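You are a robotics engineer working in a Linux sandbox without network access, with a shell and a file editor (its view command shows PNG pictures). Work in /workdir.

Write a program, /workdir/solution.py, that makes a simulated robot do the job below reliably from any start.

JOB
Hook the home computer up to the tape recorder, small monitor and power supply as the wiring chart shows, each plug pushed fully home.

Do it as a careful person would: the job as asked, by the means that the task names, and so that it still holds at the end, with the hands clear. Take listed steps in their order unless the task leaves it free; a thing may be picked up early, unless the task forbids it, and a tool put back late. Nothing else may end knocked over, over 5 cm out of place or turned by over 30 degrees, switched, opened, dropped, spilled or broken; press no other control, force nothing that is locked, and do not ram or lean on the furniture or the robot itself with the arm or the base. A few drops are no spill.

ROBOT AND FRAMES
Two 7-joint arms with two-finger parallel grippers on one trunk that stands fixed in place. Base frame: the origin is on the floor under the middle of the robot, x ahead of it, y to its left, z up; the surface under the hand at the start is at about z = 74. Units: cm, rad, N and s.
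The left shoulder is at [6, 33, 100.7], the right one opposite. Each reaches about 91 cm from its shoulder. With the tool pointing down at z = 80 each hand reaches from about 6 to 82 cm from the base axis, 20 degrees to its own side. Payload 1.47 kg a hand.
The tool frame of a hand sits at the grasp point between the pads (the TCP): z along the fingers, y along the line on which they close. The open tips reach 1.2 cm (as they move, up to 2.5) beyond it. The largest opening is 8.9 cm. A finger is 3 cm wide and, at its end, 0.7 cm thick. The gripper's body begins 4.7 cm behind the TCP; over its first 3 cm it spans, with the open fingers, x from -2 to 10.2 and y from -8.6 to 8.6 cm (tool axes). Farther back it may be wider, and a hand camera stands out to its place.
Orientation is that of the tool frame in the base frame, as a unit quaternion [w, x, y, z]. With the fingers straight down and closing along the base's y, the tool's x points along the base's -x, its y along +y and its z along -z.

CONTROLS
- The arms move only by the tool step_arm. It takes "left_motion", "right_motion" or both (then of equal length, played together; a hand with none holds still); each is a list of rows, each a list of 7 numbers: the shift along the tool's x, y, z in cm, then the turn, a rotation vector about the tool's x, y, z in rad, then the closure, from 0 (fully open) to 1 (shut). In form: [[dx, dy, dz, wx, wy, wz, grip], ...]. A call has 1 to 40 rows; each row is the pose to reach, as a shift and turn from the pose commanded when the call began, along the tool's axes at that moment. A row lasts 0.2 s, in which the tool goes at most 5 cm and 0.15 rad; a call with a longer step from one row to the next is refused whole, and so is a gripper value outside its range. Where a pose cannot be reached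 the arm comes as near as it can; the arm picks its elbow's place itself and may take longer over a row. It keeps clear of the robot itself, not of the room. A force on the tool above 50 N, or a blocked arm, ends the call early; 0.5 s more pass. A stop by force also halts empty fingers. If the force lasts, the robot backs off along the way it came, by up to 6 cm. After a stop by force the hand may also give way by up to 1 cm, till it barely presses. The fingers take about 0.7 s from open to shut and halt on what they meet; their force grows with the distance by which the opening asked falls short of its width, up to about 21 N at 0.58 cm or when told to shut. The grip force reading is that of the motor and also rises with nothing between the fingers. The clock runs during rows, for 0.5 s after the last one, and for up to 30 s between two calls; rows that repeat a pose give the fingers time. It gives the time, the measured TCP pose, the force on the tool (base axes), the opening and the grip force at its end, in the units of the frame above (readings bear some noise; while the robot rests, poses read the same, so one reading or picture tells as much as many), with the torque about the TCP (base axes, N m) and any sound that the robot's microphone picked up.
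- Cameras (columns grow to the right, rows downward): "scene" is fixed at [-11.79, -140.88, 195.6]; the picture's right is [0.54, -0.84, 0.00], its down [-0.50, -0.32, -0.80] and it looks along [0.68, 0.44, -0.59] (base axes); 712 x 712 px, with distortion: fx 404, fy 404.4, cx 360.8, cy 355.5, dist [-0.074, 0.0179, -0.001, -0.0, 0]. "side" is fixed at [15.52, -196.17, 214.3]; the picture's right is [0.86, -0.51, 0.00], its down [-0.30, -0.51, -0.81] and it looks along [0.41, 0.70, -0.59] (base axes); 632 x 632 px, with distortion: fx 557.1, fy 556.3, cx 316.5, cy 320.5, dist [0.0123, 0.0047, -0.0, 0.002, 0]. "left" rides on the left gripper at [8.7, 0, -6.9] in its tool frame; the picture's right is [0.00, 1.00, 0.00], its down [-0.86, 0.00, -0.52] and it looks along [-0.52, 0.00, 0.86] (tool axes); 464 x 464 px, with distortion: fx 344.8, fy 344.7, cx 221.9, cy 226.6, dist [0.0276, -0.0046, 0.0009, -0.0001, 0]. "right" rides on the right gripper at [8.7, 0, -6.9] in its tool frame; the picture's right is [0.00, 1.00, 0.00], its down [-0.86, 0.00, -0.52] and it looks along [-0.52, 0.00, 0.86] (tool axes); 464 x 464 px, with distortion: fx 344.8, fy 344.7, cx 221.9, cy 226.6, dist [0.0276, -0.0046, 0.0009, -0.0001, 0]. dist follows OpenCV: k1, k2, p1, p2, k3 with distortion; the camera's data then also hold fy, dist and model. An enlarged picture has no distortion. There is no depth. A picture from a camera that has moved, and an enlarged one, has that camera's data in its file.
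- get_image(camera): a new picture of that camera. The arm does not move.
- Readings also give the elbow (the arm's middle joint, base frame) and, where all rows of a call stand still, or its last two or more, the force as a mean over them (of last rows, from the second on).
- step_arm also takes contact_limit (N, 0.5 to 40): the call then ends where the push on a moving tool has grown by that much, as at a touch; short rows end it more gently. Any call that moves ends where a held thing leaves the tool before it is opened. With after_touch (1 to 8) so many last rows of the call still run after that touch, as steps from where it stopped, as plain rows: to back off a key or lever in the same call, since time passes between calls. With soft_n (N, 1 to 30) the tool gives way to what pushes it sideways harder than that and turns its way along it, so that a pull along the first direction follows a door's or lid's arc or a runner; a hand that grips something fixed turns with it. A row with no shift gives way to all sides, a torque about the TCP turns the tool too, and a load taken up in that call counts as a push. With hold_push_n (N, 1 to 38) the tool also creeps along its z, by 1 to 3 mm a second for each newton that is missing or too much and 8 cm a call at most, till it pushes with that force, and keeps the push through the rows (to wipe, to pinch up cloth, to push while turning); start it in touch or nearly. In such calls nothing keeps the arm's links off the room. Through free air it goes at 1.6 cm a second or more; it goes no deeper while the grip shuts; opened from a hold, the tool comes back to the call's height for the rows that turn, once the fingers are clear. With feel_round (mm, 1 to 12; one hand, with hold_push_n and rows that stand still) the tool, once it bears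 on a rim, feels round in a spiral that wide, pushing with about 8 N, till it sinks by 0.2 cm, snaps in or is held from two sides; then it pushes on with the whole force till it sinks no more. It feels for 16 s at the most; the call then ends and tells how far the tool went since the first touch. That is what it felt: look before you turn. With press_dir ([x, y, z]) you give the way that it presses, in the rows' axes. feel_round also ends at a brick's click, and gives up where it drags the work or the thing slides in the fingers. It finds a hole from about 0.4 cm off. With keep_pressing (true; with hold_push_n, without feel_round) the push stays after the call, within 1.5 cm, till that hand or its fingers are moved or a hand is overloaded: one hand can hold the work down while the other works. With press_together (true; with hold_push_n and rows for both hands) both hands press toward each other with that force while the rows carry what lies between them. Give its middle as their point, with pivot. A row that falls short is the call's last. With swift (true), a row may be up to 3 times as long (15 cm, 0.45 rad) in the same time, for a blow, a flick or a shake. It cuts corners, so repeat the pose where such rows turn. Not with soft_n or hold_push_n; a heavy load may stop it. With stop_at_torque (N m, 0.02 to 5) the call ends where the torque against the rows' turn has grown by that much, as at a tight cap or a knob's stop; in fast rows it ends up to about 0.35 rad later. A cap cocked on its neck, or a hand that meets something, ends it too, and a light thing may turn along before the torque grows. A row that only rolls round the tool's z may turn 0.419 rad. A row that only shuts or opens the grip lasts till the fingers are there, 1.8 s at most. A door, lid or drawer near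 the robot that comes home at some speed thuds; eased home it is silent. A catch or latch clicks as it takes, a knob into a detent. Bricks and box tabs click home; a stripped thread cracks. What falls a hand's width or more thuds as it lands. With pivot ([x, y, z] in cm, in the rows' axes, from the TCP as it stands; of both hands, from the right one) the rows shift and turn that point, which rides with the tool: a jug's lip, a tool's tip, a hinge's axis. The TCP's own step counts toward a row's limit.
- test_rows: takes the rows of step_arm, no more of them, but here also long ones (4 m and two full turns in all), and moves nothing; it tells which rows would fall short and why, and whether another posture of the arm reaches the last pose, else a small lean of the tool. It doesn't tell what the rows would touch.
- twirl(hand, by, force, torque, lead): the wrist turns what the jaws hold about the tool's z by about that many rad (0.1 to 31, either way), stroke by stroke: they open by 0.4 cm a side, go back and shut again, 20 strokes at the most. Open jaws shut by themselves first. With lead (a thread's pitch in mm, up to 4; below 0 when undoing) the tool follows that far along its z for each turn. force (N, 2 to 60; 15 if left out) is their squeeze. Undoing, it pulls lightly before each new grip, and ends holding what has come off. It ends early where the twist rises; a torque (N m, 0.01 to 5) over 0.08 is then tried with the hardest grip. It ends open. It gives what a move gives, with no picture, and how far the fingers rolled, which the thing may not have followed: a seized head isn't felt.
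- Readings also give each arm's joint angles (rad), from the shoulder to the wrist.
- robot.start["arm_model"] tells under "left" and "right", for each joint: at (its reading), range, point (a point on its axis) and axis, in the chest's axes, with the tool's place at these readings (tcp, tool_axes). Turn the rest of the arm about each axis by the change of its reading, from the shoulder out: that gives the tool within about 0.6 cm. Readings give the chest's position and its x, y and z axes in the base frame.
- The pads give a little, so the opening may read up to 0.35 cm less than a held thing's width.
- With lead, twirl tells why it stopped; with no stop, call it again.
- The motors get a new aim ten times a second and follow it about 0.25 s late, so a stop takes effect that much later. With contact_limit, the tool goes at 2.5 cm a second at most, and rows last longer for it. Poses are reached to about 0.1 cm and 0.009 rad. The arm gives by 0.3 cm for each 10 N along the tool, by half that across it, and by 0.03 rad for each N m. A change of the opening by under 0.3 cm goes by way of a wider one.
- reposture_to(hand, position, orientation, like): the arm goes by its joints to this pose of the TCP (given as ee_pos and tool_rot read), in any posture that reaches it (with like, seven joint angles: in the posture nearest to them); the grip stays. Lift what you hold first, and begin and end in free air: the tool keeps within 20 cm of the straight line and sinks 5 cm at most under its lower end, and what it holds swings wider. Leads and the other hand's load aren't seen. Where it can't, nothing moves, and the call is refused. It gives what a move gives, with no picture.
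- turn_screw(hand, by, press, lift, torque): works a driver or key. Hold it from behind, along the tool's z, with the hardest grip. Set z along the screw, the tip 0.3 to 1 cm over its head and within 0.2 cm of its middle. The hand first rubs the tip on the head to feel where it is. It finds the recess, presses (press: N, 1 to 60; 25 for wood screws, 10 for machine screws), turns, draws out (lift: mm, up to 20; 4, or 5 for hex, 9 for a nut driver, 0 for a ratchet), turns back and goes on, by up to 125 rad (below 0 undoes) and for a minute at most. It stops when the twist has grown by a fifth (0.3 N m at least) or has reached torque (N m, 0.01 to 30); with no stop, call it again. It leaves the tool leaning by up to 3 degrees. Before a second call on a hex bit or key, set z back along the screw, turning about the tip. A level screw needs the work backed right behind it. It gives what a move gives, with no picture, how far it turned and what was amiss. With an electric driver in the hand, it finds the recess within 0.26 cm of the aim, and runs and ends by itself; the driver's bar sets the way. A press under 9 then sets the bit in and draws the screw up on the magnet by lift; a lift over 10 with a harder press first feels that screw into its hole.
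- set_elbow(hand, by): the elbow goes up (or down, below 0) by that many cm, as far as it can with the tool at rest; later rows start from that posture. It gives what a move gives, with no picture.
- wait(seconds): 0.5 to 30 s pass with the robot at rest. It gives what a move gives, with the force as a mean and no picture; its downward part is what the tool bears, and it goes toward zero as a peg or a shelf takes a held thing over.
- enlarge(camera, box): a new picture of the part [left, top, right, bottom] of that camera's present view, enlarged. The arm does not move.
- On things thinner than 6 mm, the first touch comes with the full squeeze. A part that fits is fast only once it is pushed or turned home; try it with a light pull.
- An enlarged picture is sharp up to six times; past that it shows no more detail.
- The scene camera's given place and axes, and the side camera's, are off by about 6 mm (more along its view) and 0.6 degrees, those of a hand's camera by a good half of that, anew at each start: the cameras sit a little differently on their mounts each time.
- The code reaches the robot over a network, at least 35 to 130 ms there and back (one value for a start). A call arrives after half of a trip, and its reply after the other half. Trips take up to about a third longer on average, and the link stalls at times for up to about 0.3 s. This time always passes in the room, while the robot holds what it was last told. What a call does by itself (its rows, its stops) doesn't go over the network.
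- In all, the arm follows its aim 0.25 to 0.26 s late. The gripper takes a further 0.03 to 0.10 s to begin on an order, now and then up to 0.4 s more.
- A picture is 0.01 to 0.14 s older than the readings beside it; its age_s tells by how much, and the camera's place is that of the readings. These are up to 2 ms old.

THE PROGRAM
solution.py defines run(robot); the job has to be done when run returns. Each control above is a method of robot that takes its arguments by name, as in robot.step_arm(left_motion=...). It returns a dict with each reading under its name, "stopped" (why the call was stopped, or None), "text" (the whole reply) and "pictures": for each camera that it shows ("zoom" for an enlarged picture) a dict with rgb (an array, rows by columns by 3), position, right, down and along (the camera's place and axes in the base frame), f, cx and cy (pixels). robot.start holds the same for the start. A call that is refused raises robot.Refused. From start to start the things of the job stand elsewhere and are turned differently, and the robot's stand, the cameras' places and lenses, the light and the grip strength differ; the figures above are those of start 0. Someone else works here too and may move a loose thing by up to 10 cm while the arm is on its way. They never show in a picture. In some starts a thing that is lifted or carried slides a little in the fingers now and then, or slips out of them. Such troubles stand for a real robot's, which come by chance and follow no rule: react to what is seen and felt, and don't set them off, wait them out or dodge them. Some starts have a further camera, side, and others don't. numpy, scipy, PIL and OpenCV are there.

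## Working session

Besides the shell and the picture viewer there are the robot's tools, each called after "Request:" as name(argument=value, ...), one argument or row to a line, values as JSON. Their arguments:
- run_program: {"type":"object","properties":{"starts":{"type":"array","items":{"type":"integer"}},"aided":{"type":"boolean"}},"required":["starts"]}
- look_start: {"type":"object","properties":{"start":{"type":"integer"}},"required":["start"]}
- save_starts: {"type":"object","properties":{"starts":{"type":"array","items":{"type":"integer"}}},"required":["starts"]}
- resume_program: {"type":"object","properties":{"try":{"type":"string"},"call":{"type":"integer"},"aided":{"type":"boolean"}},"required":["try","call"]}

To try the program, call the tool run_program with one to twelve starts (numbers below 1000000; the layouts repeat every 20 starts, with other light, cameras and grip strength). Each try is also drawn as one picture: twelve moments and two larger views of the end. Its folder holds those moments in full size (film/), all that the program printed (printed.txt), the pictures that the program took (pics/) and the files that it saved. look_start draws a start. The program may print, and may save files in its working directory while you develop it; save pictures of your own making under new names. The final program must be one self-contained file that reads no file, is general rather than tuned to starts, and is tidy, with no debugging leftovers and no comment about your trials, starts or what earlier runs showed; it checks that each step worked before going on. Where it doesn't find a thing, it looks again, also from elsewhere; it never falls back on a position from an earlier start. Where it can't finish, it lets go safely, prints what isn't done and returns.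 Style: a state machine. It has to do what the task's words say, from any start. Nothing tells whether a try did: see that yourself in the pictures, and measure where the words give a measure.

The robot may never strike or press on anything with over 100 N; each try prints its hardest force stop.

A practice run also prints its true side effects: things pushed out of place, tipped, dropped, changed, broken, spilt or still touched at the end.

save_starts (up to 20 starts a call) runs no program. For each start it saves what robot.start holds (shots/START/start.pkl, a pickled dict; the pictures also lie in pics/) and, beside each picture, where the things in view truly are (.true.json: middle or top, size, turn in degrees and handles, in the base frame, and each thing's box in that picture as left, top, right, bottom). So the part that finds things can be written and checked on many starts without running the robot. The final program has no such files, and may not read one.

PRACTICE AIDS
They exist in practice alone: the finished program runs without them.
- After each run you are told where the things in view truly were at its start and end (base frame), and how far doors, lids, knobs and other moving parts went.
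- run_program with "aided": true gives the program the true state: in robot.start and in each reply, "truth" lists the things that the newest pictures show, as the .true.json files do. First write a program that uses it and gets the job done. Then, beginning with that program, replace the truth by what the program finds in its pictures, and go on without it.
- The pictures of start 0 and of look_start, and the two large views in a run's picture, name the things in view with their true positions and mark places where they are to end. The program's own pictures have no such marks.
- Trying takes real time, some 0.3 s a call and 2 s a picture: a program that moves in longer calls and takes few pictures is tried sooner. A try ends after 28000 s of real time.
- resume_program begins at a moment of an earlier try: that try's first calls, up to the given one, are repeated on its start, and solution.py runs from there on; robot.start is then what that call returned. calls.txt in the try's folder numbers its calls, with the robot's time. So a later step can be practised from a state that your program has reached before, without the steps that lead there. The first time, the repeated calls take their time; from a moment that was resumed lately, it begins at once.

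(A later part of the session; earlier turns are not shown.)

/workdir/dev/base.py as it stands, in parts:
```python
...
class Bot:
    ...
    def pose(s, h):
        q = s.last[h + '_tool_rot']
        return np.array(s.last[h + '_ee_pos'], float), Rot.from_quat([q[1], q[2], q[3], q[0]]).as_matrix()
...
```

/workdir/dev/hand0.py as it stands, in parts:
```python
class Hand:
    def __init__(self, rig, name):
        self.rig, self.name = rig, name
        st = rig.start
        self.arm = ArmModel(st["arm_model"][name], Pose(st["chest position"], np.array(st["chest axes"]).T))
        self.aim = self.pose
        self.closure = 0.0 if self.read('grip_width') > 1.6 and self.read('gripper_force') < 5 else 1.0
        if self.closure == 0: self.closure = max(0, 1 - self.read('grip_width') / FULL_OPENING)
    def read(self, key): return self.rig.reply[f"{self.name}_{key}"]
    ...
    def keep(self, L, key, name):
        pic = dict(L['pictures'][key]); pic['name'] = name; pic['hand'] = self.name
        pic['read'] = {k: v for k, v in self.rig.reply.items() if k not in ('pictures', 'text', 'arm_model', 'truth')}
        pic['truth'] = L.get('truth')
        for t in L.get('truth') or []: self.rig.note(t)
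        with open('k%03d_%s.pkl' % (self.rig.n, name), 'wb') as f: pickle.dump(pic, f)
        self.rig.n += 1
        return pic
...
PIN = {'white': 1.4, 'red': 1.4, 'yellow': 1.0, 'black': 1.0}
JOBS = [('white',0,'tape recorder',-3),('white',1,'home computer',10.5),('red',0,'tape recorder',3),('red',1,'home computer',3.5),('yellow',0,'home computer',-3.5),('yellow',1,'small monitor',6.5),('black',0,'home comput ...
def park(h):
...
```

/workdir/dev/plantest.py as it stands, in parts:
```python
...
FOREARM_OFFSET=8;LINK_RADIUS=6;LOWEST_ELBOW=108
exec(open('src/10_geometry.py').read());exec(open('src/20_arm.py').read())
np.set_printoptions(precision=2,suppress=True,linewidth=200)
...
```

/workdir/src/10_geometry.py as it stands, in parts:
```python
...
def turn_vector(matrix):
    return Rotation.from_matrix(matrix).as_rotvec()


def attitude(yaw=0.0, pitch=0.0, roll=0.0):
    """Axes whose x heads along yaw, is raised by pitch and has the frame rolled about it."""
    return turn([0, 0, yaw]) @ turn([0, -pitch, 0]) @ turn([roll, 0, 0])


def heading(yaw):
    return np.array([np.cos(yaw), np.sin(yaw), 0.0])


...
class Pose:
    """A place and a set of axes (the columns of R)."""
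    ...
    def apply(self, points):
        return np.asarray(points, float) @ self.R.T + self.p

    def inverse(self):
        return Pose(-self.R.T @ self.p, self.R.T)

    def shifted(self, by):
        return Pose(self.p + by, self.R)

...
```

View /workdir/view/a.png

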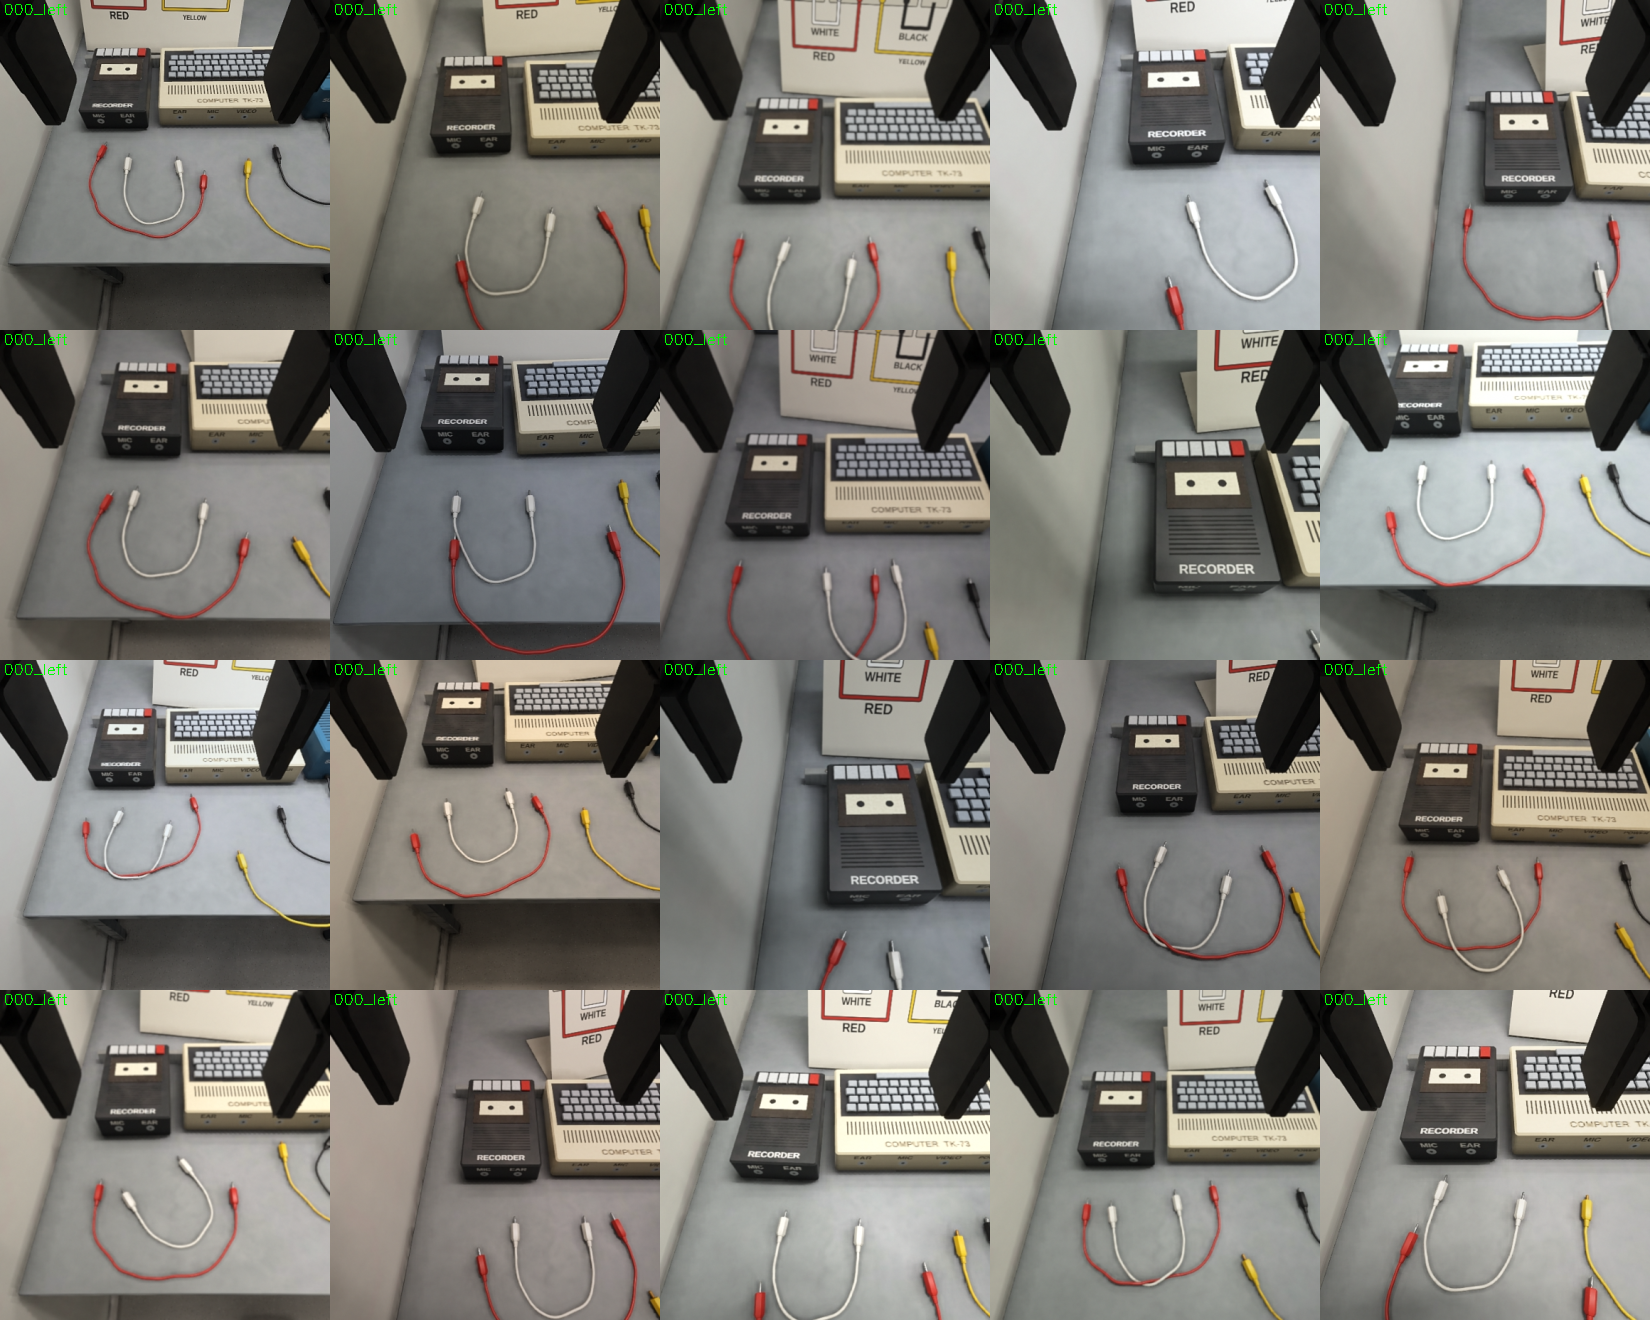

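View /workdir/view/a.png

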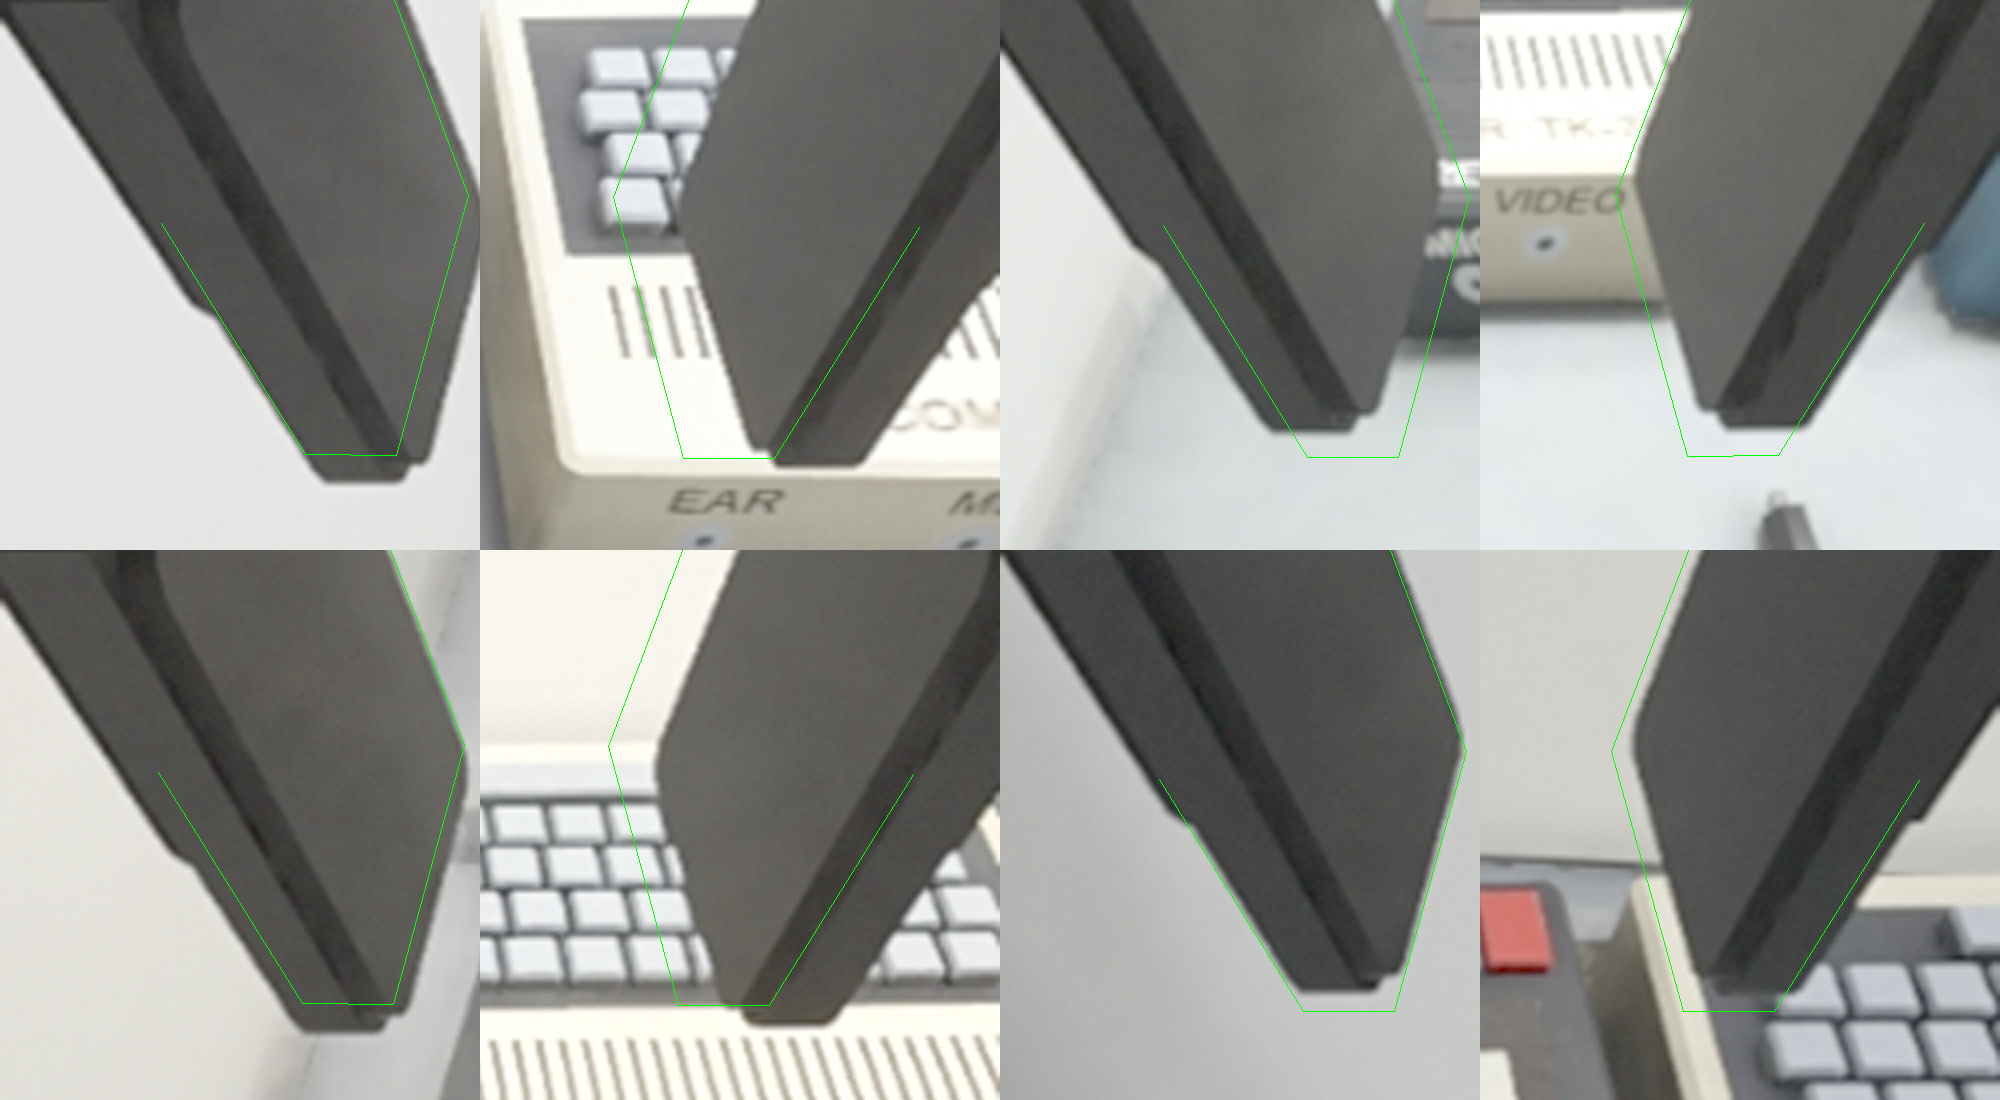

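```bash
cd /workdir && cat > src/30_views.py <<'E'
# --------------------------------------------------------------------------- pictures

class View:
    """A picture, freed of distortion and held as log colours, with the camera that took it."""

    def __init__(self, picture):
        self.camera = Pose(picture["position"], np.array([picture[k] for k in ("right", "down", "along")]).T)
        self.focal, self.centre = picture["f"], np.array([picture["cx"], picture["cy"]])
        rgb = np.asarray(picture["rgb"], np.float32)
        if "dist" in picture:
            given, ideal = (np.array([[self.focal, 0, self.centre[0]], [0, fy, self.centre[1]], [0, 0, 1]])
                            for fy in (picture.get("fy", self.focal), self.focal))
            maps = cv2.initUndistortRectifyMap(given, np.array(picture["dist"], float), None, ideal,
                                               rgb.shape[1::-1], cv2.CV_32FC1)
            rgb = cv2.remap(rgb, *maps, cv2.INTER_CUBIC, borderMode=cv2.BORDER_REPLICATE)
        self.colours = np.log(np.maximum(rgb, 0) + 10)
        self.clear = np.ones(rgb.shape[:2], np.float32)
        self._slopes = {}

    def project(self, points):
        seen = (np.asarray(points, float) - self.camera.p) @ self.camera.R
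        return self.focal * seen[..., :2] / np.maximum(seen[..., 2:], 0.1) + self.centre

    def at_height(self, pixels, z):
        """Where the rays through these pixels meet the level plane at z."""
        flat = (np.asarray(pixels, float) - self.centre) / self.focal
        rays = np.concatenate([flat, np.ones_like(flat[..., :1])], -1) @ self.camera.R.T
        return self.camera.p + rays * (z - self.camera.p[2]) / np.minimum(rays[..., 2:], -1e-3)

    def scale(self, point):
        """Pixels to the centimetre at this point."""
        return self.focal / max((point - self.camera.p) @ self.camera.R[:, 2], 1.0)

    @staticmethod
    def _pick(image, pixels):
        grid = pixels.reshape(-1, pixels.shape[-2], 2).astype(np.float32)
        return cv2.remap(image, grid, None, cv2.INTER_LINEAR).reshape(pixels.shape[:-1] + image.shape[2:])

    def colour_at(self, points):
        return self._pick(self.colours, self.project(points))

    def shows(self, points):
        return self._pick(self.clear, self.project(points)) > 0.99

    def cover(self, corners):
        """Mark as hidden what lies behind the convex body with these corners."""
        hull = cv2.convexHull(np.round(self.project(corners)).astype(np.int32))
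        cv2.fillConvexPoly(self.clear, hull, 0.0)

    def edge_strength(self, points, directions, blur):
        """From 0 to 1: how plainly an edge runs through each point in its direction."""
        sigma = max(0.7, round(blur, 1))
        if sigma not in self._slopes:
            smooth = cv2.GaussianBlur(self.colours, (0, 0), sigma)
            self._slopes[sigma] = [cv2.Sobel(smooth, cv2.CV_32F, dx, 1 - dx) * (sigma + 0.5) / 8 for dx in (1, 0)]
        pixels = self.project(points)
        way = self.project(points + 0.01 * directions) - pixels
        way /= norm(way, axis=-1, keepdims=True) + 1e-9
        sx, sy = (self._pick(slope, pixels) for slope in self._slopes[sigma])
        across = norm(sx * way[..., 1:] - sy * way[..., :1], axis=-1)
        along = norm(sx * way[..., :1] + sy * way[..., 1:], axis=-1)
        strength = np.maximum(across - along, 0)
        return strength / (strength + 0.25)


def line(a, b, spacing, weight=1.0):
    """Points of an outline along a straight edge, as rows of place, direction and weight."""
    a, b = np.array(a, float), np.array(b, float)
    n = max(2, int(norm(b - a) / spacing))
    places = a + np.outer((np.arange(n) + 0.5) / n, b - a)
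    return np.c_[places, np.tile((b - a) / norm(b - a), (n, 1)), np.full(n, weight)]


def arc(centre, u, v, angles, weight=1.0):
    """Points of an outline along a circle with the radii u and v."""
    cos, sin = np.cos(angles)[:, None], np.sin(angles)[:, None]
    u, v = np.array(u, float), np.array(v, float)
    return np.c_[centre + cos * u + sin * v, (cos * v - sin * u) / norm(u), np.full(len(angles), weight)]


def box(low, high):
    return np.array(list(itertools.product(*zip(low, high))), float)


def fit(views, outline, guess, spread, blurs):
    """The pose near guess at which an outline lies best on the edges in the views, and how well.

    outline(eye) gives the edges seen from a place in the thing's own frame. spread is the leeway in
    x, y, z, yaw, pitch and roll, and blurs (cm) lead the search from coarse to fine.
    """
    spread = np.array(spread, float)
    free = np.flatnonzero(spread)
    random = np.random.default_rng(0)

    def poses(trials):
        values = np.zeros((len(trials), 6))
        values[:, free] = trials * spread[free]
        turns = Rotation.from_euler("ZYX", values[:, 3:] * [1, -1, 1]).as_matrix()
        return guess.apply(values[:, :3]), guess.R @ turns

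    def match(trials, parts, blur):
        places, axes = poses(trials)
        total, weight = np.zeros(len(trials)), 1e-9
        for view, edges in parts:
            points = places[:, None] + edges[:, :3] @ axes.transpose(0, 2, 1)
            directions = edges[:, 3:6] @ axes.transpose(0, 2, 1)
            total += view.edge_strength(points, directions, blur * view.scale(guess.p)) @ edges[:, 6]
            weight += edges[:, 6].sum()
        return total / weight

    mean, scatter, pose, parts = np.zeros(len(free)), np.eye(len(free)), guess, []
    for blur in blurs:
        parts = [(view, outline(pose.inverse().apply(view.camera.p))) for view in views]
        parts = [(view, edges[view.shows(pose.apply(edges[:, :3]))]) for view, edges in parts]
        parts = [(view, edges) for view, edges in parts if len(edges) >= 8]
        if not parts:
            return guess, 0.0
        for _ in range(2 + len(free)):
            trials = random.multivariate_normal(mean, scatter, 60 + 40 * len(free))
            merit = match(trials, parts, blur) - 0.004 * (trials ** 2).sum(1)
            best = trials[np.argsort(-merit)[:len(trials) // 8]]
            scatter = (best - mean).T @ (best - mean) / len(best) + 1e-5 * np.eye(len(free))
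            mean = best.mean(0)
        scatter *= 3
        pose = Pose(*(value[0] for value in poses(mean[None])))
    return pose, float(match(mean[None], parts, blurs[-1])[0])


E
cat > dev/head.py <<'E'
import itertools, time, pickle
import cv2
import numpy as np
from numpy.linalg import norm
from scipy.spatial.transform import Rotation
FOREARM_OFFSET=8;LINK_RADIUS=6;LOWEST_ELBOW=108;FULL_OPENING=8.87
rad=np.radians
E
cat > dev/fingers.py <<'E'
for f in ('dev/head.py','src/10_geometry.py','src/30_views.py'): exec(open(f).read())
from scipy.optimize import minimize
def tool(r,h):
    w,x,y,z=r[h+'_tool_rot']; return Pose(r[h+'_ee_pos'],Rotation.from_quat([x,y,z,w]).as_matrix())
def outline_of(g):
    a,y2,zt,b,y0,zp,sl,b2=g; E=[]
    for s in (1,-1):
        E+=[line([a,s*(y2+sl),zt-1.5],[a,s*y2,zt-.1],.15),line([a,s*(y2-.1),zt],[a,s*(y2-.6),zt],.06),line([b-.2,s*y0,zp],[-b2+.3,s*y0,zp],.25),line([-b2,s*y0,zp-.4],[-b2,s*y0,zp-2.6],.2)]
    return np.vstack(E)
V=[]
for i in range(20):
    s=pickle.load(open(f'shots/{i}/start.pkl','rb'))
    for h in ('left','right'):
        v=View(s['pictures'][h]); v.camera=tool(s,h).inverse()@v.camera; V.append(v)
g=np.array([1.5,5.25,1.15,1.4,4.435,1.1,0.05,1.4])
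I=Pose([0,0,0],np.eye(3))
for it in range(4):
    t=time.time()
    F=[fit([v],lambda e:outline_of(g),I,[.25,.25,.25,.005,.005,.005],[.2,.08,.03]) for v in V]
    P=np.array([np.r_[p.p,turn_vector(p.R),s] for p,s in F]); print('t',time.time()-t,'mean',P.mean(0).round(3),'sd',P.std(0).round(3),'min',P[:,6].min())
    m=P[:,:3].mean(0)*[1,0,1]
    def cost(g):
        E=outline_of(g); return -np.mean([v.edge_strength(p.shifted(-m).apply(E[:,:3]),E[:,3:6]@p.R.T,.9).mean() for v,(p,s) in zip(V,F)])+.3*(g[4]-4.435)**2+.1*(g[3]-1.4)**2
    g0=g+[m[0],0,m[2],m[0],0,m[2],0,-m[0]]
    g=minimize(cost,g0,method='Nelder-Mead',options=dict(maxfev=500,initial_simplex=np.vstack([g0,g0+.05*np.eye(8)]))).x; print(g.round(3),cost(g))
print(P.round(2)[:, [0,1,2,6]].tolist())
E
python3 dev/fingers.py
```

```text
t 18.048492193222046 mean [ 0.007 -0.009 -0.119  0.001 -0.    -0.001  0.717] sd [0.215 0.211 0.332 0.003 0.001 0.002 0.074] min 0.5348037874435863
[ 1.497  5.261  1.049  1.43   4.456  1.    -0.006  1.386] -0.7344940560689609
t 12.797693252563477 mean [ 0.01  -0.014 -0.006  0.001 -0.    -0.001  0.744] sd [0.21  0.204 0.317 0.003 0.001 0.003 0.071] min 0.611821215262205
[ 1.506  5.262  1.045  1.436  4.457  0.994 -0.008  1.378] -0.7404206438123233
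t 13.724167108535767 mean [ 0.001 -0.014 -0.     0.001 -0.    -0.001  0.744] sd [0.21  0.204 0.316 0.003 0.    0.002 0.072] min 0.6109755296224577
[ 1.508  5.26   1.044  1.433  4.458  0.995 -0.009  1.379] -0.7401438597778286
t 13.203872919082642 mean [ 0.001 -0.014 -0.002  0.001 -0.    -0.001  0.744] sd [0.209 0.204 0.314 0.003 0.001 0.003 0.072] min 0.6110712788044462
[ 1.505  5.261  1.046  1.414  4.459  0.996 -0.006  1.38 ] -0.7402354600195954
[[0.16, 0.14, -0.04, 0.78], [0.3, -0.03, -0.7, 0.67], [0.03, 0.13, -0.02, 0.81], [-0.04, -0.26, -0.23, 0.67], [-0.22, -0.05, 0.06, 0.78], [0.16, 0.17, 0.06, 0.8], [0.3, -0.34, -0.01, 0.8], [-0.22, -0.49, -0.08, 0.62], [0.35, 0.08, -0.2, 0.79], [0.07, -0.0, 0.3, 0.64], [0.19, 0.02, -0.44, 0.76], [0.09, 0.17, 0.45, 0.66], [0.03, 0.11, -0.11, 0.78], [-0.13, 0.11, 0.38, 0.61], [-0.29, 0.49, 0.27, 0.77], [-0.07, -0.42, 0.36, 0.8], [0.1, -0.04, -0.08, 0.8], [0.25, 0.0, -0.58, 0.82], [0.01, 0.04, -0.18, 0.72], [-0.11, 0.01, 0.37, 0.63], [-0.07, 0.54, -0.05, 0.79], [-0.21, -0.02, 0.21, 0.61], [-0.02, 0.02, -0.29, 0.79], [-0.41, -0.16, 0.43, 0.68], [-0.11, -0.07, 0.05, 0.8], [-0.1, -0.34, 0.66, 0.82], [-0.15, 0.08, -0.44, 0.82], [-0.38, -0.08, 0.28, 0.67], [-0.39, -0.14, -0.27, 0.8], [0.24, -0.16, 0.41, 0.64], [0.06, -0.02, 0.26, 0.78], [-0.01, 0.14, -0.26, 0.62], [0.11, -0.21, -0.63, 0.82], [-0.36, -0.04, 0.27, 0.77], [0.31, -0.21, 0.07, 0.77], [-0.12, 0.19, 0.15, 0.81], [0.17, -0.04, 0.02, 0.79], [0.39, -0.11, -0.21, 0.8], [0.08, 0.23, -0.23, 0.8], [-0.01, -0.03, -0.12, 0.68]]
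```

```bash
cd /workdir && cat > src/40_shapes.py <<'E'
# --------------------------------------------------------------------------- shapes

def finger_outline(_eye):
    """The tips of the fully open fingers, in the tool's frame."""
    return np.vstack([part for side in (1, -1) for part in (
        line([1.5, side * 5.26, -0.45], [1.5, side * 5.26, 0.95], 0.15),
        line([1.5, side * 5.16, 1.05], [1.5, side * 4.66, 1.05], 0.06),
        line([1.2, side * 4.46, 1.0], [-1.1, side * 4.46, 1.0], 0.25),
        line([-1.38, side * 4.46, 0.6], [-1.38, side * 4.46, -1.6], 0.2))])


def plug_outline(colour, eye):
    """A plug seen from eye. Its frame lies in the front of its six-sided body, x along the pin."""
    angles = np.radians(np.arange(0, 360, 60))
    rims = [np.c_[np.full(6, x), radius * np.cos(angles), radius * np.sin(angles)]
            for x, radius in ((0, BODY_RADIUS), (-BODY_LENGTH, BODY_RADIUS), (-BODY_LENGTH - 0.4, 0.48))]

    def seen(band, k):
        """Whether facet k between rim band and the next faces the eye; bands -1 and 2 are the ends."""
        if band in (-1, 2):
            return eye[0] > 0 if band < 0 else eye[0] < rims[2][0, 0]
        a, b, c = rims[band][k % 6], rims[band][(k + 1) % 6], rims[band + 1][k % 6]
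        return np.cross(c - a, b - a) @ (eye - a) > 0

    edges = [(rims[band][k], rims[band + 1][k], seen(band, k - 1), seen(band, k))
             for band in (0, 1) for k in range(6)]
    edges += [(rims[band][k], rims[band][(k + 1) % 6], seen(band - 1, k), seen(band, k))
              for band in (0, 1, 2) for k in range(6)]
    parts = [line(a, b, 0.25 if abs(a[0] - b[0]) > 1 else 0.1, 0.5 if one and other else 1.0)
             for a, b, one, other in edges if one or other]
    length, radius = PINS[colour]
    tip = np.array([length - radius, 0, 0])
    side = np.cross([1, 0, 0], eye)
    side /= norm(side)
    ahead = np.cross(eye - tip, side)
    for sign in (1, -1):
        parts += [line([0.3 * length, 0, 0] + sign * radius * side, tip + sign * radius * side, 0.15),
                  line([-3.0, 0, 0] + sign * 0.34 * side, [-3.8, 0, 0] + sign * 0.25 * side, 0.15)]
    parts.append(arc(tip, radius * side, radius * ahead / norm(ahead), np.radians(np.arange(15, 180, 30))))
    return np.vstack(parts)


def ring_outline(_eye=None):
    """The collar of a socket, in the socket's frame."""
    return arc(np.zeros(3), [0, RING_RADIUS, 0], [0, 0, RING_RADIUS], np.radians(np.arange(0, 360, 12)))


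E
cat >> dev/head.py <<'E'
BODY_RADIUS=0.695;BODY_LENGTH=2.4;RING_RADIUS=0.7
PINS={'white':(1.4,.175),'red':(1.4,.175),'yellow':(1.0,.225),'black':(1.0,.275)}
E
cat > dev/off.py <<'E'
import glob,os
for f in ('dev/head.py','src/10_geometry.py','src/30_views.py','src/40_shapes.py'): exec(open(f).read())
np.set_printoptions(precision=2,suppress=True,linewidth=160)
I=Pose([0,0,0],np.eye(3))
def tool(r,h):
    w,x,y,z=r[h+'_tool_rot']; return Pose(r[h+'_ee_pos'],Rotation.from_quat([x,y,z,w]).as_matrix())
def load(f): return pickle.load(open(f,'rb'))
def calib(pic,read,h):
    v=View(pic); v.camera=tool(read,h).inverse()@v.camera
    return fit([v],finger_outline,I,[.25,.25,.3,.005,.005,.005],[.2,.08,.03])[0].inverse()
def view(pic,read,h,C):
    v=View(pic); T=tool(read,h); v.camera=T@C@T.inverse()@v.camera; return v
def true_plugs(truth,col):
    return [Pose(np.array(t['centre'])+heading(rad(t['yaw']+90))*(3.8-t['size'][2]/2),attitude(rad(t['yaw']+90),rad(90-t['tilt'])*0)) for t in truth if t['name']==col+' plug']
def draw(v,items,k=1,gamma=.7):
    im=(255*(np.clip(np.exp(v.colours)-10,0,255)/255)**gamma).astype(np.uint8)[...,::-1].copy()
    if k!=1: im=cv2.resize(im,None,fx=k,fy=k,interpolation=cv2.INTER_CUBIC)
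    for P,c in items:
        for u in (v.project(P)+.5)*k-.5: cv2.circle(im,(int(np.clip(u[0]*16,-1e5,1e5)),int(np.clip(u[1]*16,-1e5,1e5))),16,c,-1,cv2.LINE_AA,4)
    return im[::-1,::-1].copy()
def tile(T,cols,out='view/a.png'):
    T=list(T)
    while len(T)%cols: T.append(np.zeros_like(T[0]))
    cv2.imwrite(out,np.vstack([np.hstack(T[i:i+cols]) for i in range(0,len(T),cols)]))
E
ls runs/00[2-6]*/k*.pkl | xargs -n1 basename | tr '\n' ' '; for r in runs/00[2-6]*; do echo; echo $r $(cd $r; ls k*.pkl); done | cut -c1-400
cat > dev/t1.py <<'E'
exec(open('dev/off.py').read())
R='runs/007_start17/'
p=load(R+'k000_survey.pkl'); C=calib(p,p['read'],'left'); print(C.p)
T=[]
for n in ('k008_white_nearz','k019_white_nearz','k030_red_nearz','k009_white_shut','k011_white_held','k033_red_held','k015_white_after','k037_red_after'):
    p=load(R+n+'.pkl'); v=view(p,p['read'],'left',C); col=n.split('_')[1]; t=tool(p['read'],'left')
    G=min(true_plugs(p['truth'],col),key=lambda q:norm(q.p-t.p))
    t0=time.time(); P,s=fit([v],lambda e:plug_outline(col,e),G,[.2,.2,.1,.05,.02,.05],[.1,.04,.015])
    print(n,G.p,P.p-G.p,np.degrees([P.yaw-G.yaw,P.pitch,np.arcsin(P.R[2,1])]),s,time.time()-t0)
    T.append(draw(v,[(P.apply(plug_outline(col,P.inverse().apply(v.camera.p))[:,:3]),(0,255,0))]))
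tile(T,4)
E
python3 dev/t1.py
```

```text
k00_chart.pkl k01_chartz.pkl k02_rec.pkl k03_recz.pkl k04_comp.pkl k05_compz.pkl k06_plug.pkl k07_plugz.pkl k08_mon.pkl k09_monz.pkl k10_plug2.pkl k11_plug2z.pkl k12_comp2.pkl k13_comp2z.pkl k00_side_open.pkl k01_front_open.pkl k02_front_40.pkl k03_own_40.pkl k04_front_72.pkl k05_own_72.pkl k06_front_86.pkl k07_own_86.pkl k08_front_100.pkl k09_own_100.pkl k10_side_shut.pkl k00_side.pkl k01_top.pkl k02_own_above.pkl k03_side_down.pkl k04_own_down.pkl k05_side_shut.pkl k06_own_shut.pkl k07_side_up.pkl k08_own_up.pkl k09_own_low.pkl k10_own_front.pkl k11_side_front.pkl k12_own_in.pkl k13_side_in.pkl k00_side.pkl k01_own_above.pkl k02_side_down.pkl k03_own_down.pkl k04_side_shut.pkl k05_own_shut.pkl k06_side_up.pkl k07_own_up.pkl k08_own_low.pkl k09_own_front.pkl k10_side_front.pkl k11_own_in.pkl k12_side_in.pkl k00_side.pkl k01_side.pkl k02_own_in.pkl k03_side_in.pkl 
runs/002_start2 k00_chart.pkl k01_chartz.pkl k02_rec.pkl k03_recz.pkl k04_comp.pkl k05_compz.pkl k06_plug.pkl k07_plugz.pkl k08_mon.pkl k09_monz.pkl k10_plug2.pkl k11_plug2z.pkl k12_comp2.pkl k13_comp2z.pkl

runs/003_start6 k00_side_open.pkl k01_front_open.pkl k02_front_40.pkl k03_own_40.pkl k04_front_72.pkl k05_own_72.pkl k06_front_86.pkl k07_own_86.pkl k08_front_100.pkl k09_own_100.pkl k10_side_shut.pkl

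runs/004_start6 k00_side.pkl k01_top.pkl k02_own_above.pkl k03_side_down.pkl k04_own_down.pkl k05_side_shut.pkl k06_own_shut.pkl k07_side_up.pkl k08_own_up.pkl k09_own_low.pkl k10_own_front.pkl k11_side_front.pkl k12_own_in.pkl k13_side_in.pkl

runs/005_start6 k00_side.pkl k01_own_above.pkl k02_side_down.pkl k03_own_down.pkl k04_side_shut.pkl k05_own_shut.pkl k06_side_up.pkl k07_own_up.pkl k08_own_low.pkl k09_own_front.pkl k10_side_front.pkl k11_own_in.pkl k12_side_in.pkl

runs/006_start6 k00_side.pkl k01_side.pkl k02_own_in.pkl k03_side_in.pkl
[-0.3   0.14 -0.05]
k008_white_nearz [45.79 38.25 74.6 ] [-0.34 -0.06  0.23] [-0.47  0.2   1.46] 0.3358076113442911 0.7308838367462158
k019_white_nearz [44.35 25.97 74.6 ] [-0.17 -0.01  0.14] [-0.58  0.09 -1.75] 0.30742904992143144 0.667473554611206
k030_red_nearz [35.39 40.53 74.6 ] [-0.11 -0.12  0.07] [0.37 0.37 1.93] 0.35744295904110407 0.5292859077453613
k009_white_shut [45.79 38.35 74.6 ] [-0.16  0.11  0.14] [2.09 0.46 2.41] 0.2666880136154078 0.5272085666656494
k011_white_held [49.9  37.24 75.8 ] [-0.18 -0.07  0.13] [-0.58  0.81  0.59] 0.426721716508076 0.4806523323059082
k033_red_held [50.8  42.86 75.7 ] [-0.08  0.    0.03] [ 0.34  0.96 -0.22] 0.4331573800653093 0.6421537399291992
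k015_white_after [53.2  36.74 77.  ] [-0.3   0.01  0.2 ] [-0.01  0.6  -1.86] 0.36374369540204515 0.6137049198150635
k037_red_after [53.4  42.76 77.  ] [-0.2  -0.07  0.12] [-0.22  0.05  0.78] 0.35805937761757095 0.6294059753417969
```

View /workdir/view/a.png

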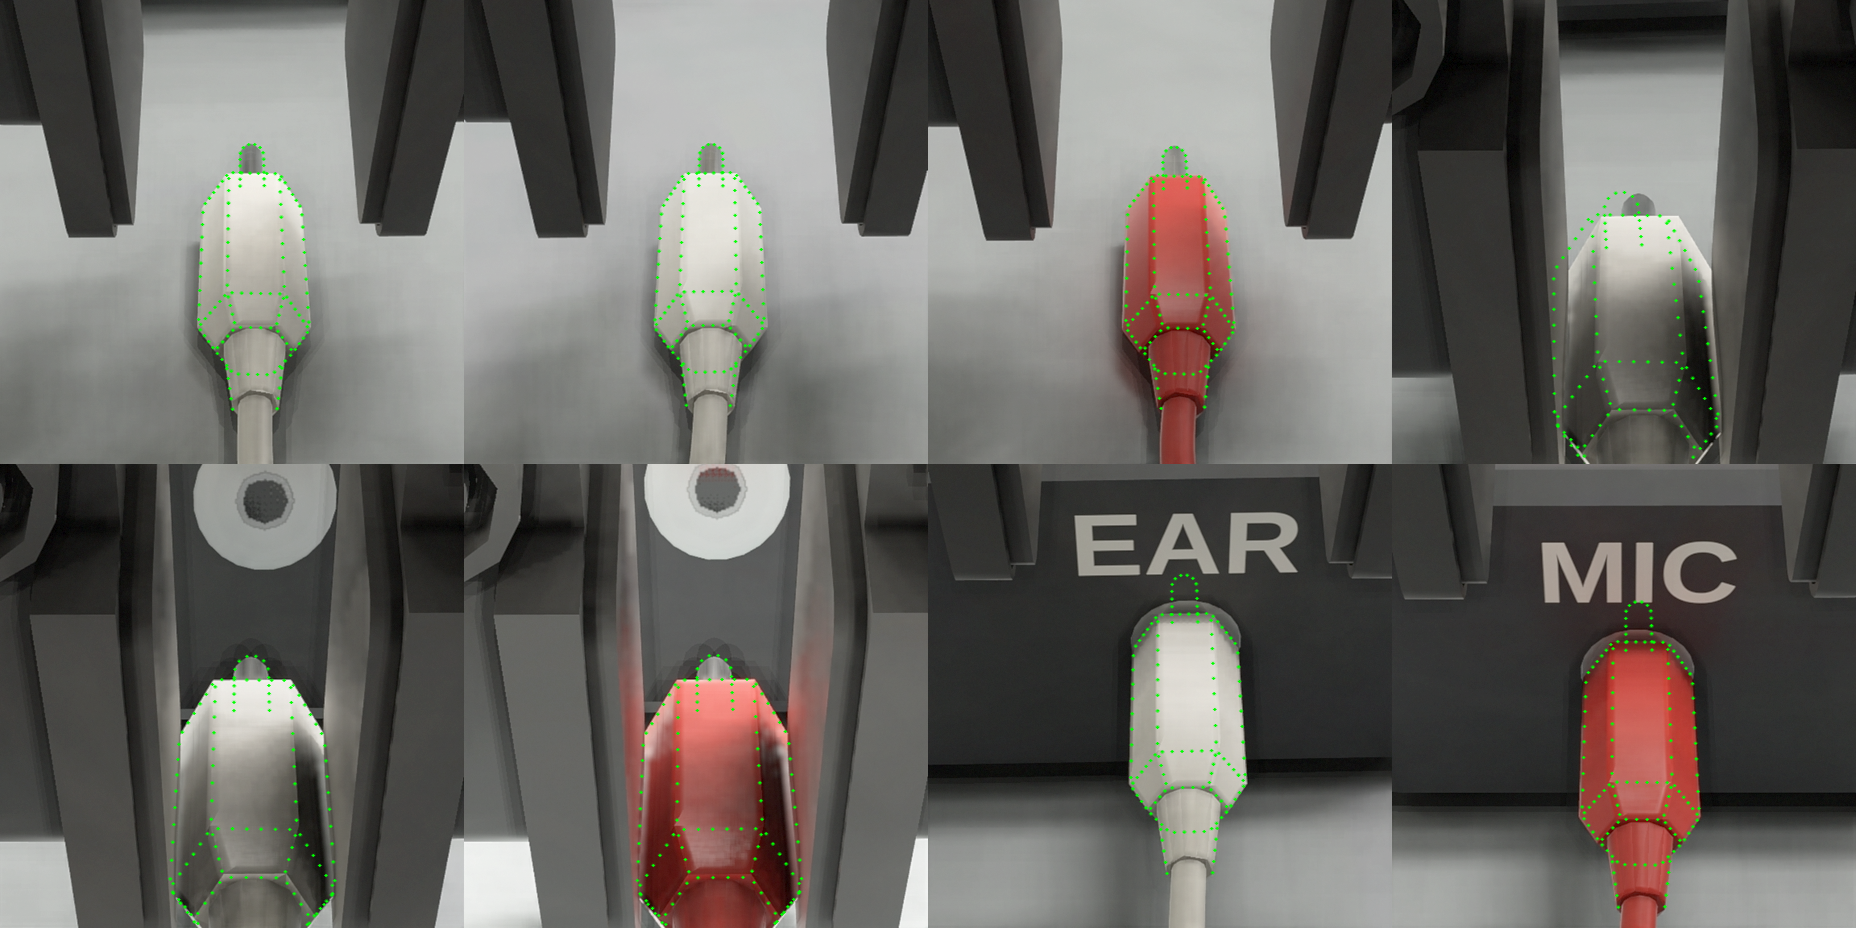

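```bash
cd /workdir && cat >> dev/off.py <<'E'
NAMES={'recorder':'tape recorder','computer':'home computer','monitor':'small monitor','supply':'power supply'}
def true_device(truth,n):
    for t in truth or []:
        if t['name']==NAMES[n]:
            yw=rad(t['yaw']+90); return Pose(np.array([*t['centre'][:2],74.])-heading(yw)*t['size'][1]/2,attitude(yw))
E
cat > dev/t2.py <<'E'
exec(open('dev/off.py').read())
R='runs/007_start17/'
C={}
for h,n in (('left','k000_survey'),('right','k003_survey')):
    p=load(R+n+'.pkl'); C[h]=calib(p,p['read'],h)
TR=load(R+'k000_survey.pkl')['truth']+load(R+'k003_survey.pkl')['truth']
T=[]
for n,d,y0 in (('k001_row','recorder',9),('k002_row','computer',17),('k004_row','computer',1),('k005_row','monitor',12.5),('k003_survey','monitor',12),('k003_survey','monitor',3)):
    p=load(R+n+'.pkl'); v=view(p,p['read'],p['hand'],C[p['hand']]); D=true_device(TR,d)
    r=18/640 if 'row' in n else 24/640
    ys=y0-np.arange(640)*r; zs=(11 if 'row' in n else 22)-np.arange(440 if 'row' in n else 640)*r
    P=np.stack([np.zeros((len(zs),640)),*np.meshgrid(ys,zs)],-1)
    im=(255*(np.clip(np.exp(v.colour_at(D.apply(P)))-10,0,255)/255)**.6).astype(np.uint8)[...,::-1].copy()
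    for y in range(-20,20):
        u=int((y0-y)/r); cv2.line(im,(u,0),(u,8),(0,255,0)); cv2.putText(im,str(y),(u-8,20),0,.35,(0,255,0))
        cv2.line(im,(u,im.shape[0]-8),(u,im.shape[0]),(0,255,0))
    for z in range(-1,23):
        u=int((zs[0]-z)/r); cv2.line(im,(0,u),(10,u),(0,255,0)); cv2.line(im,(630,u),(640,u),(0,255,0)); cv2.putText(im,str(z),(12,u+4),0,.35,(0,255,0))
    T.append(im)
cv2.imwrite('view/a.png',np.vstack([np.hstack(T[i:i+2]) for i in (0,2,4)]))
E
python3 dev/t2.py
```

```text
(no output)
```

View /workdir/view/a.png

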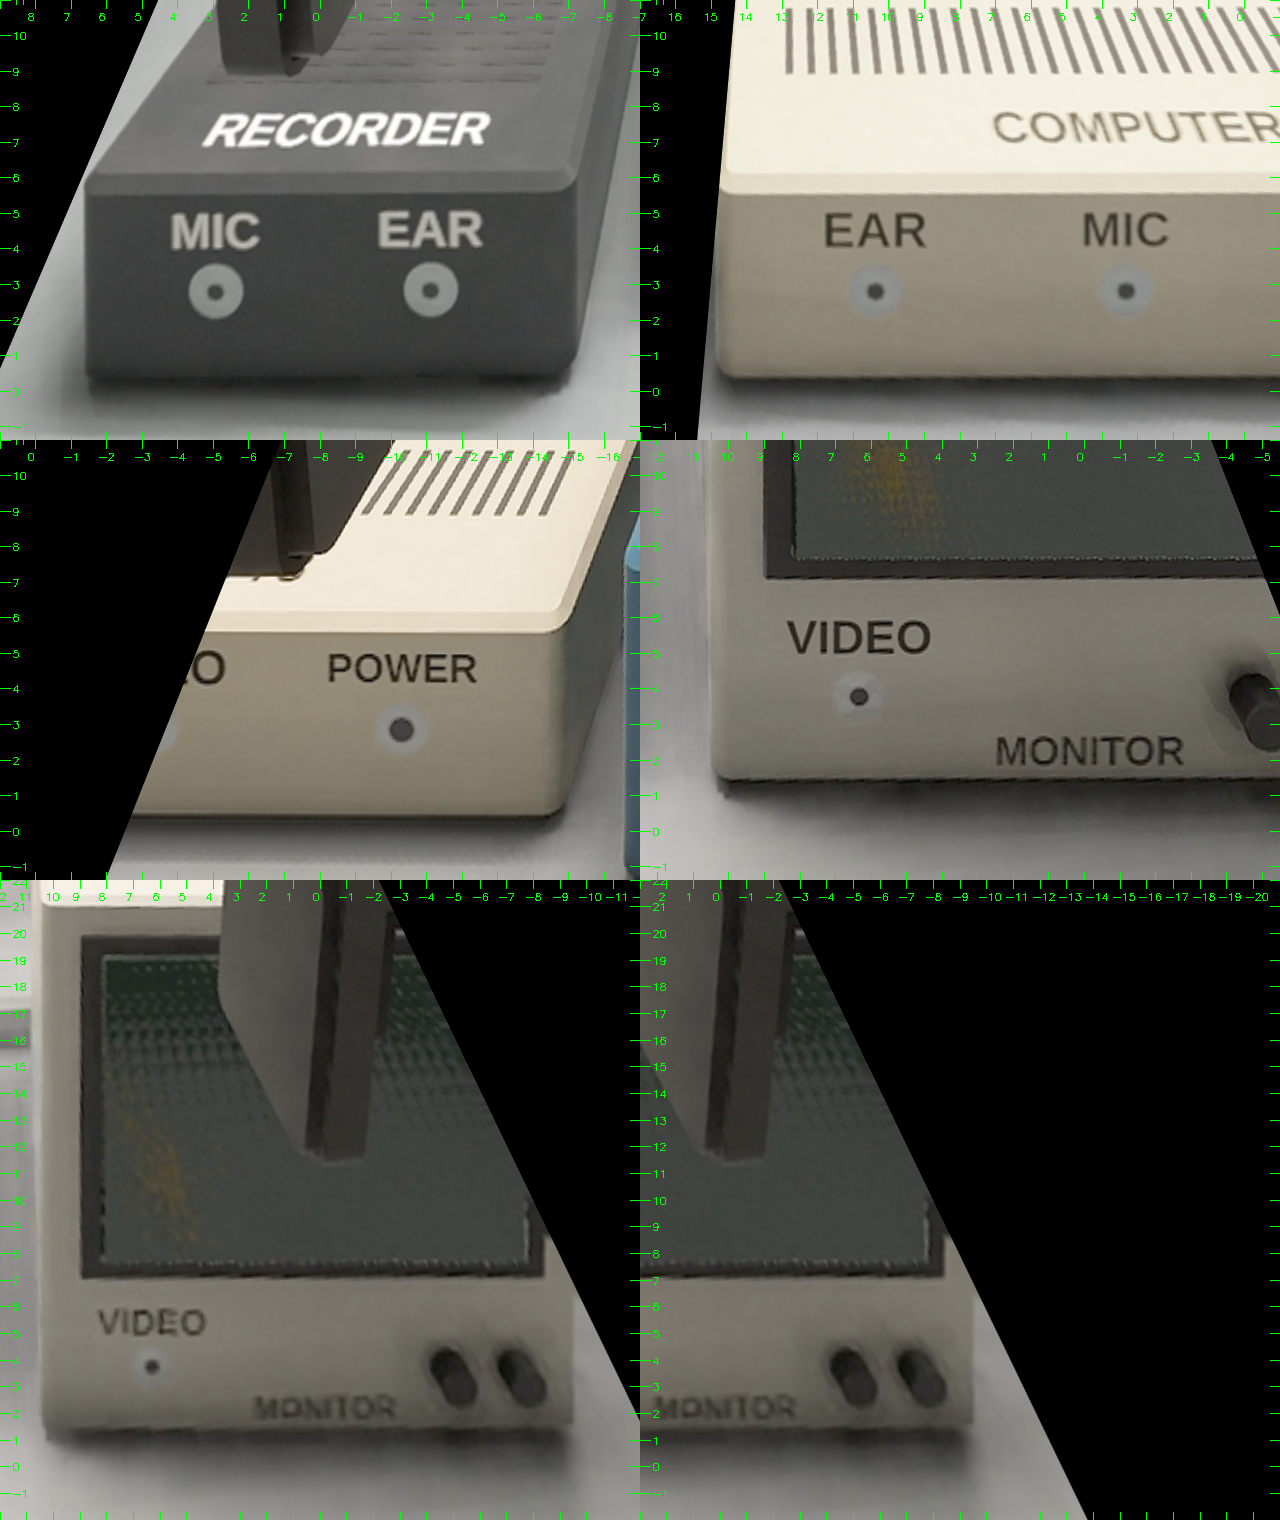

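```bash
cd /workdir && sed -i "s/return Pose(np.array(\[\*t\['centre'\]\[:2\],74.\])-heading(yw)\*t\['size'\]\[1\]\/2,attitude(yw))/return Pose(np.array([*t['centre'][:2],74.])-heading(yw)*(t['size'][1]\/2-(1.4 if n=='monitor' else 0)),attitude(yw))/" dev/off.py && cat > dev/t3.py <<'E'
exec(open('dev/off.py').read())
# mean rectified faces over all saved starts
acc={}
for i in range(20):
    s=load(f'shots/{i}/start.pkl')
    for h in ('left','right'):
        C=calib(s['pictures'][h],s,h); v=view(s['pictures'][h],s,h,C)
        pickle.dump((C.p,C.R),open(f'shots/{i}/{h}_cal.pkl','wb'))
E
python3 dev/t3.py; cat > dev/t2.py <<'E'
exec(open('dev/off.py').read())
import json
def startview(i,h):
    s=load(f'shots/{i}/start.pkl'); return view(s['pictures'][h],s,h,Pose(*load(f'shots/{i}/{h}_cal.pkl')))
def alltruth(i): return [t for f in glob.glob(f'shots/{i}/pics/*.true.json') for t in json.load(open(f))['things']]
R='runs/007_start17/'
p=load(R+'k003_survey.pkl'); C=calib(p,p['read'],'right'); TR=p['truth']
V=[(view(load(R+n+'.pkl'),p['read'],'right',C),true_device(TR,'monitor')) for n in ('k005_row','k003_survey')]
R='runs/002_start2/'
for n in ('k08_mon','k09_monz'):
    p=load(R+n+'.pkl'); V.append((view(p,p['read'],'right',Pose(*load('shots/2/right_cal.pkl'))),true_device(alltruth(2),'monitor')))
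T=[]
for v,D in V:
    y0=12; r=24/640
    ys=y0-np.arange(640)*r; zs=22-np.arange(640)*r
    P=np.stack([np.zeros((len(zs),640)),*np.meshgrid(ys,zs)],-1)
    im=(255*(np.clip(np.exp(v.colour_at(D.apply(P)))-10,0,255)/255)**.6).astype(np.uint8)[...,::-1].copy()
    for y in range(-20,20):
        u=int((y0-y)/r); cv2.line(im,(u,0),(u,8),(0,255,0)); cv2.putText(im,str(y),(u-8,20),0,.35,(0,255,0))
        cv2.line(im,(u,im.shape[0]-8),(u,im.shape[0]),(0,255,0))
    for z in range(-1,23):
        u=int((zs[0]-z)/r); cv2.line(im,(0,u),(10,u),(0,255,0)); cv2.line(im,(630,u),(640,u),(0,255,0)); cv2.putText(im,str(z),(12,u+4),0,.35,(0,255,0))
    T.append(im)
tile(T,2)
E
python3 dev/t2.py
```

```text
(no output)
```

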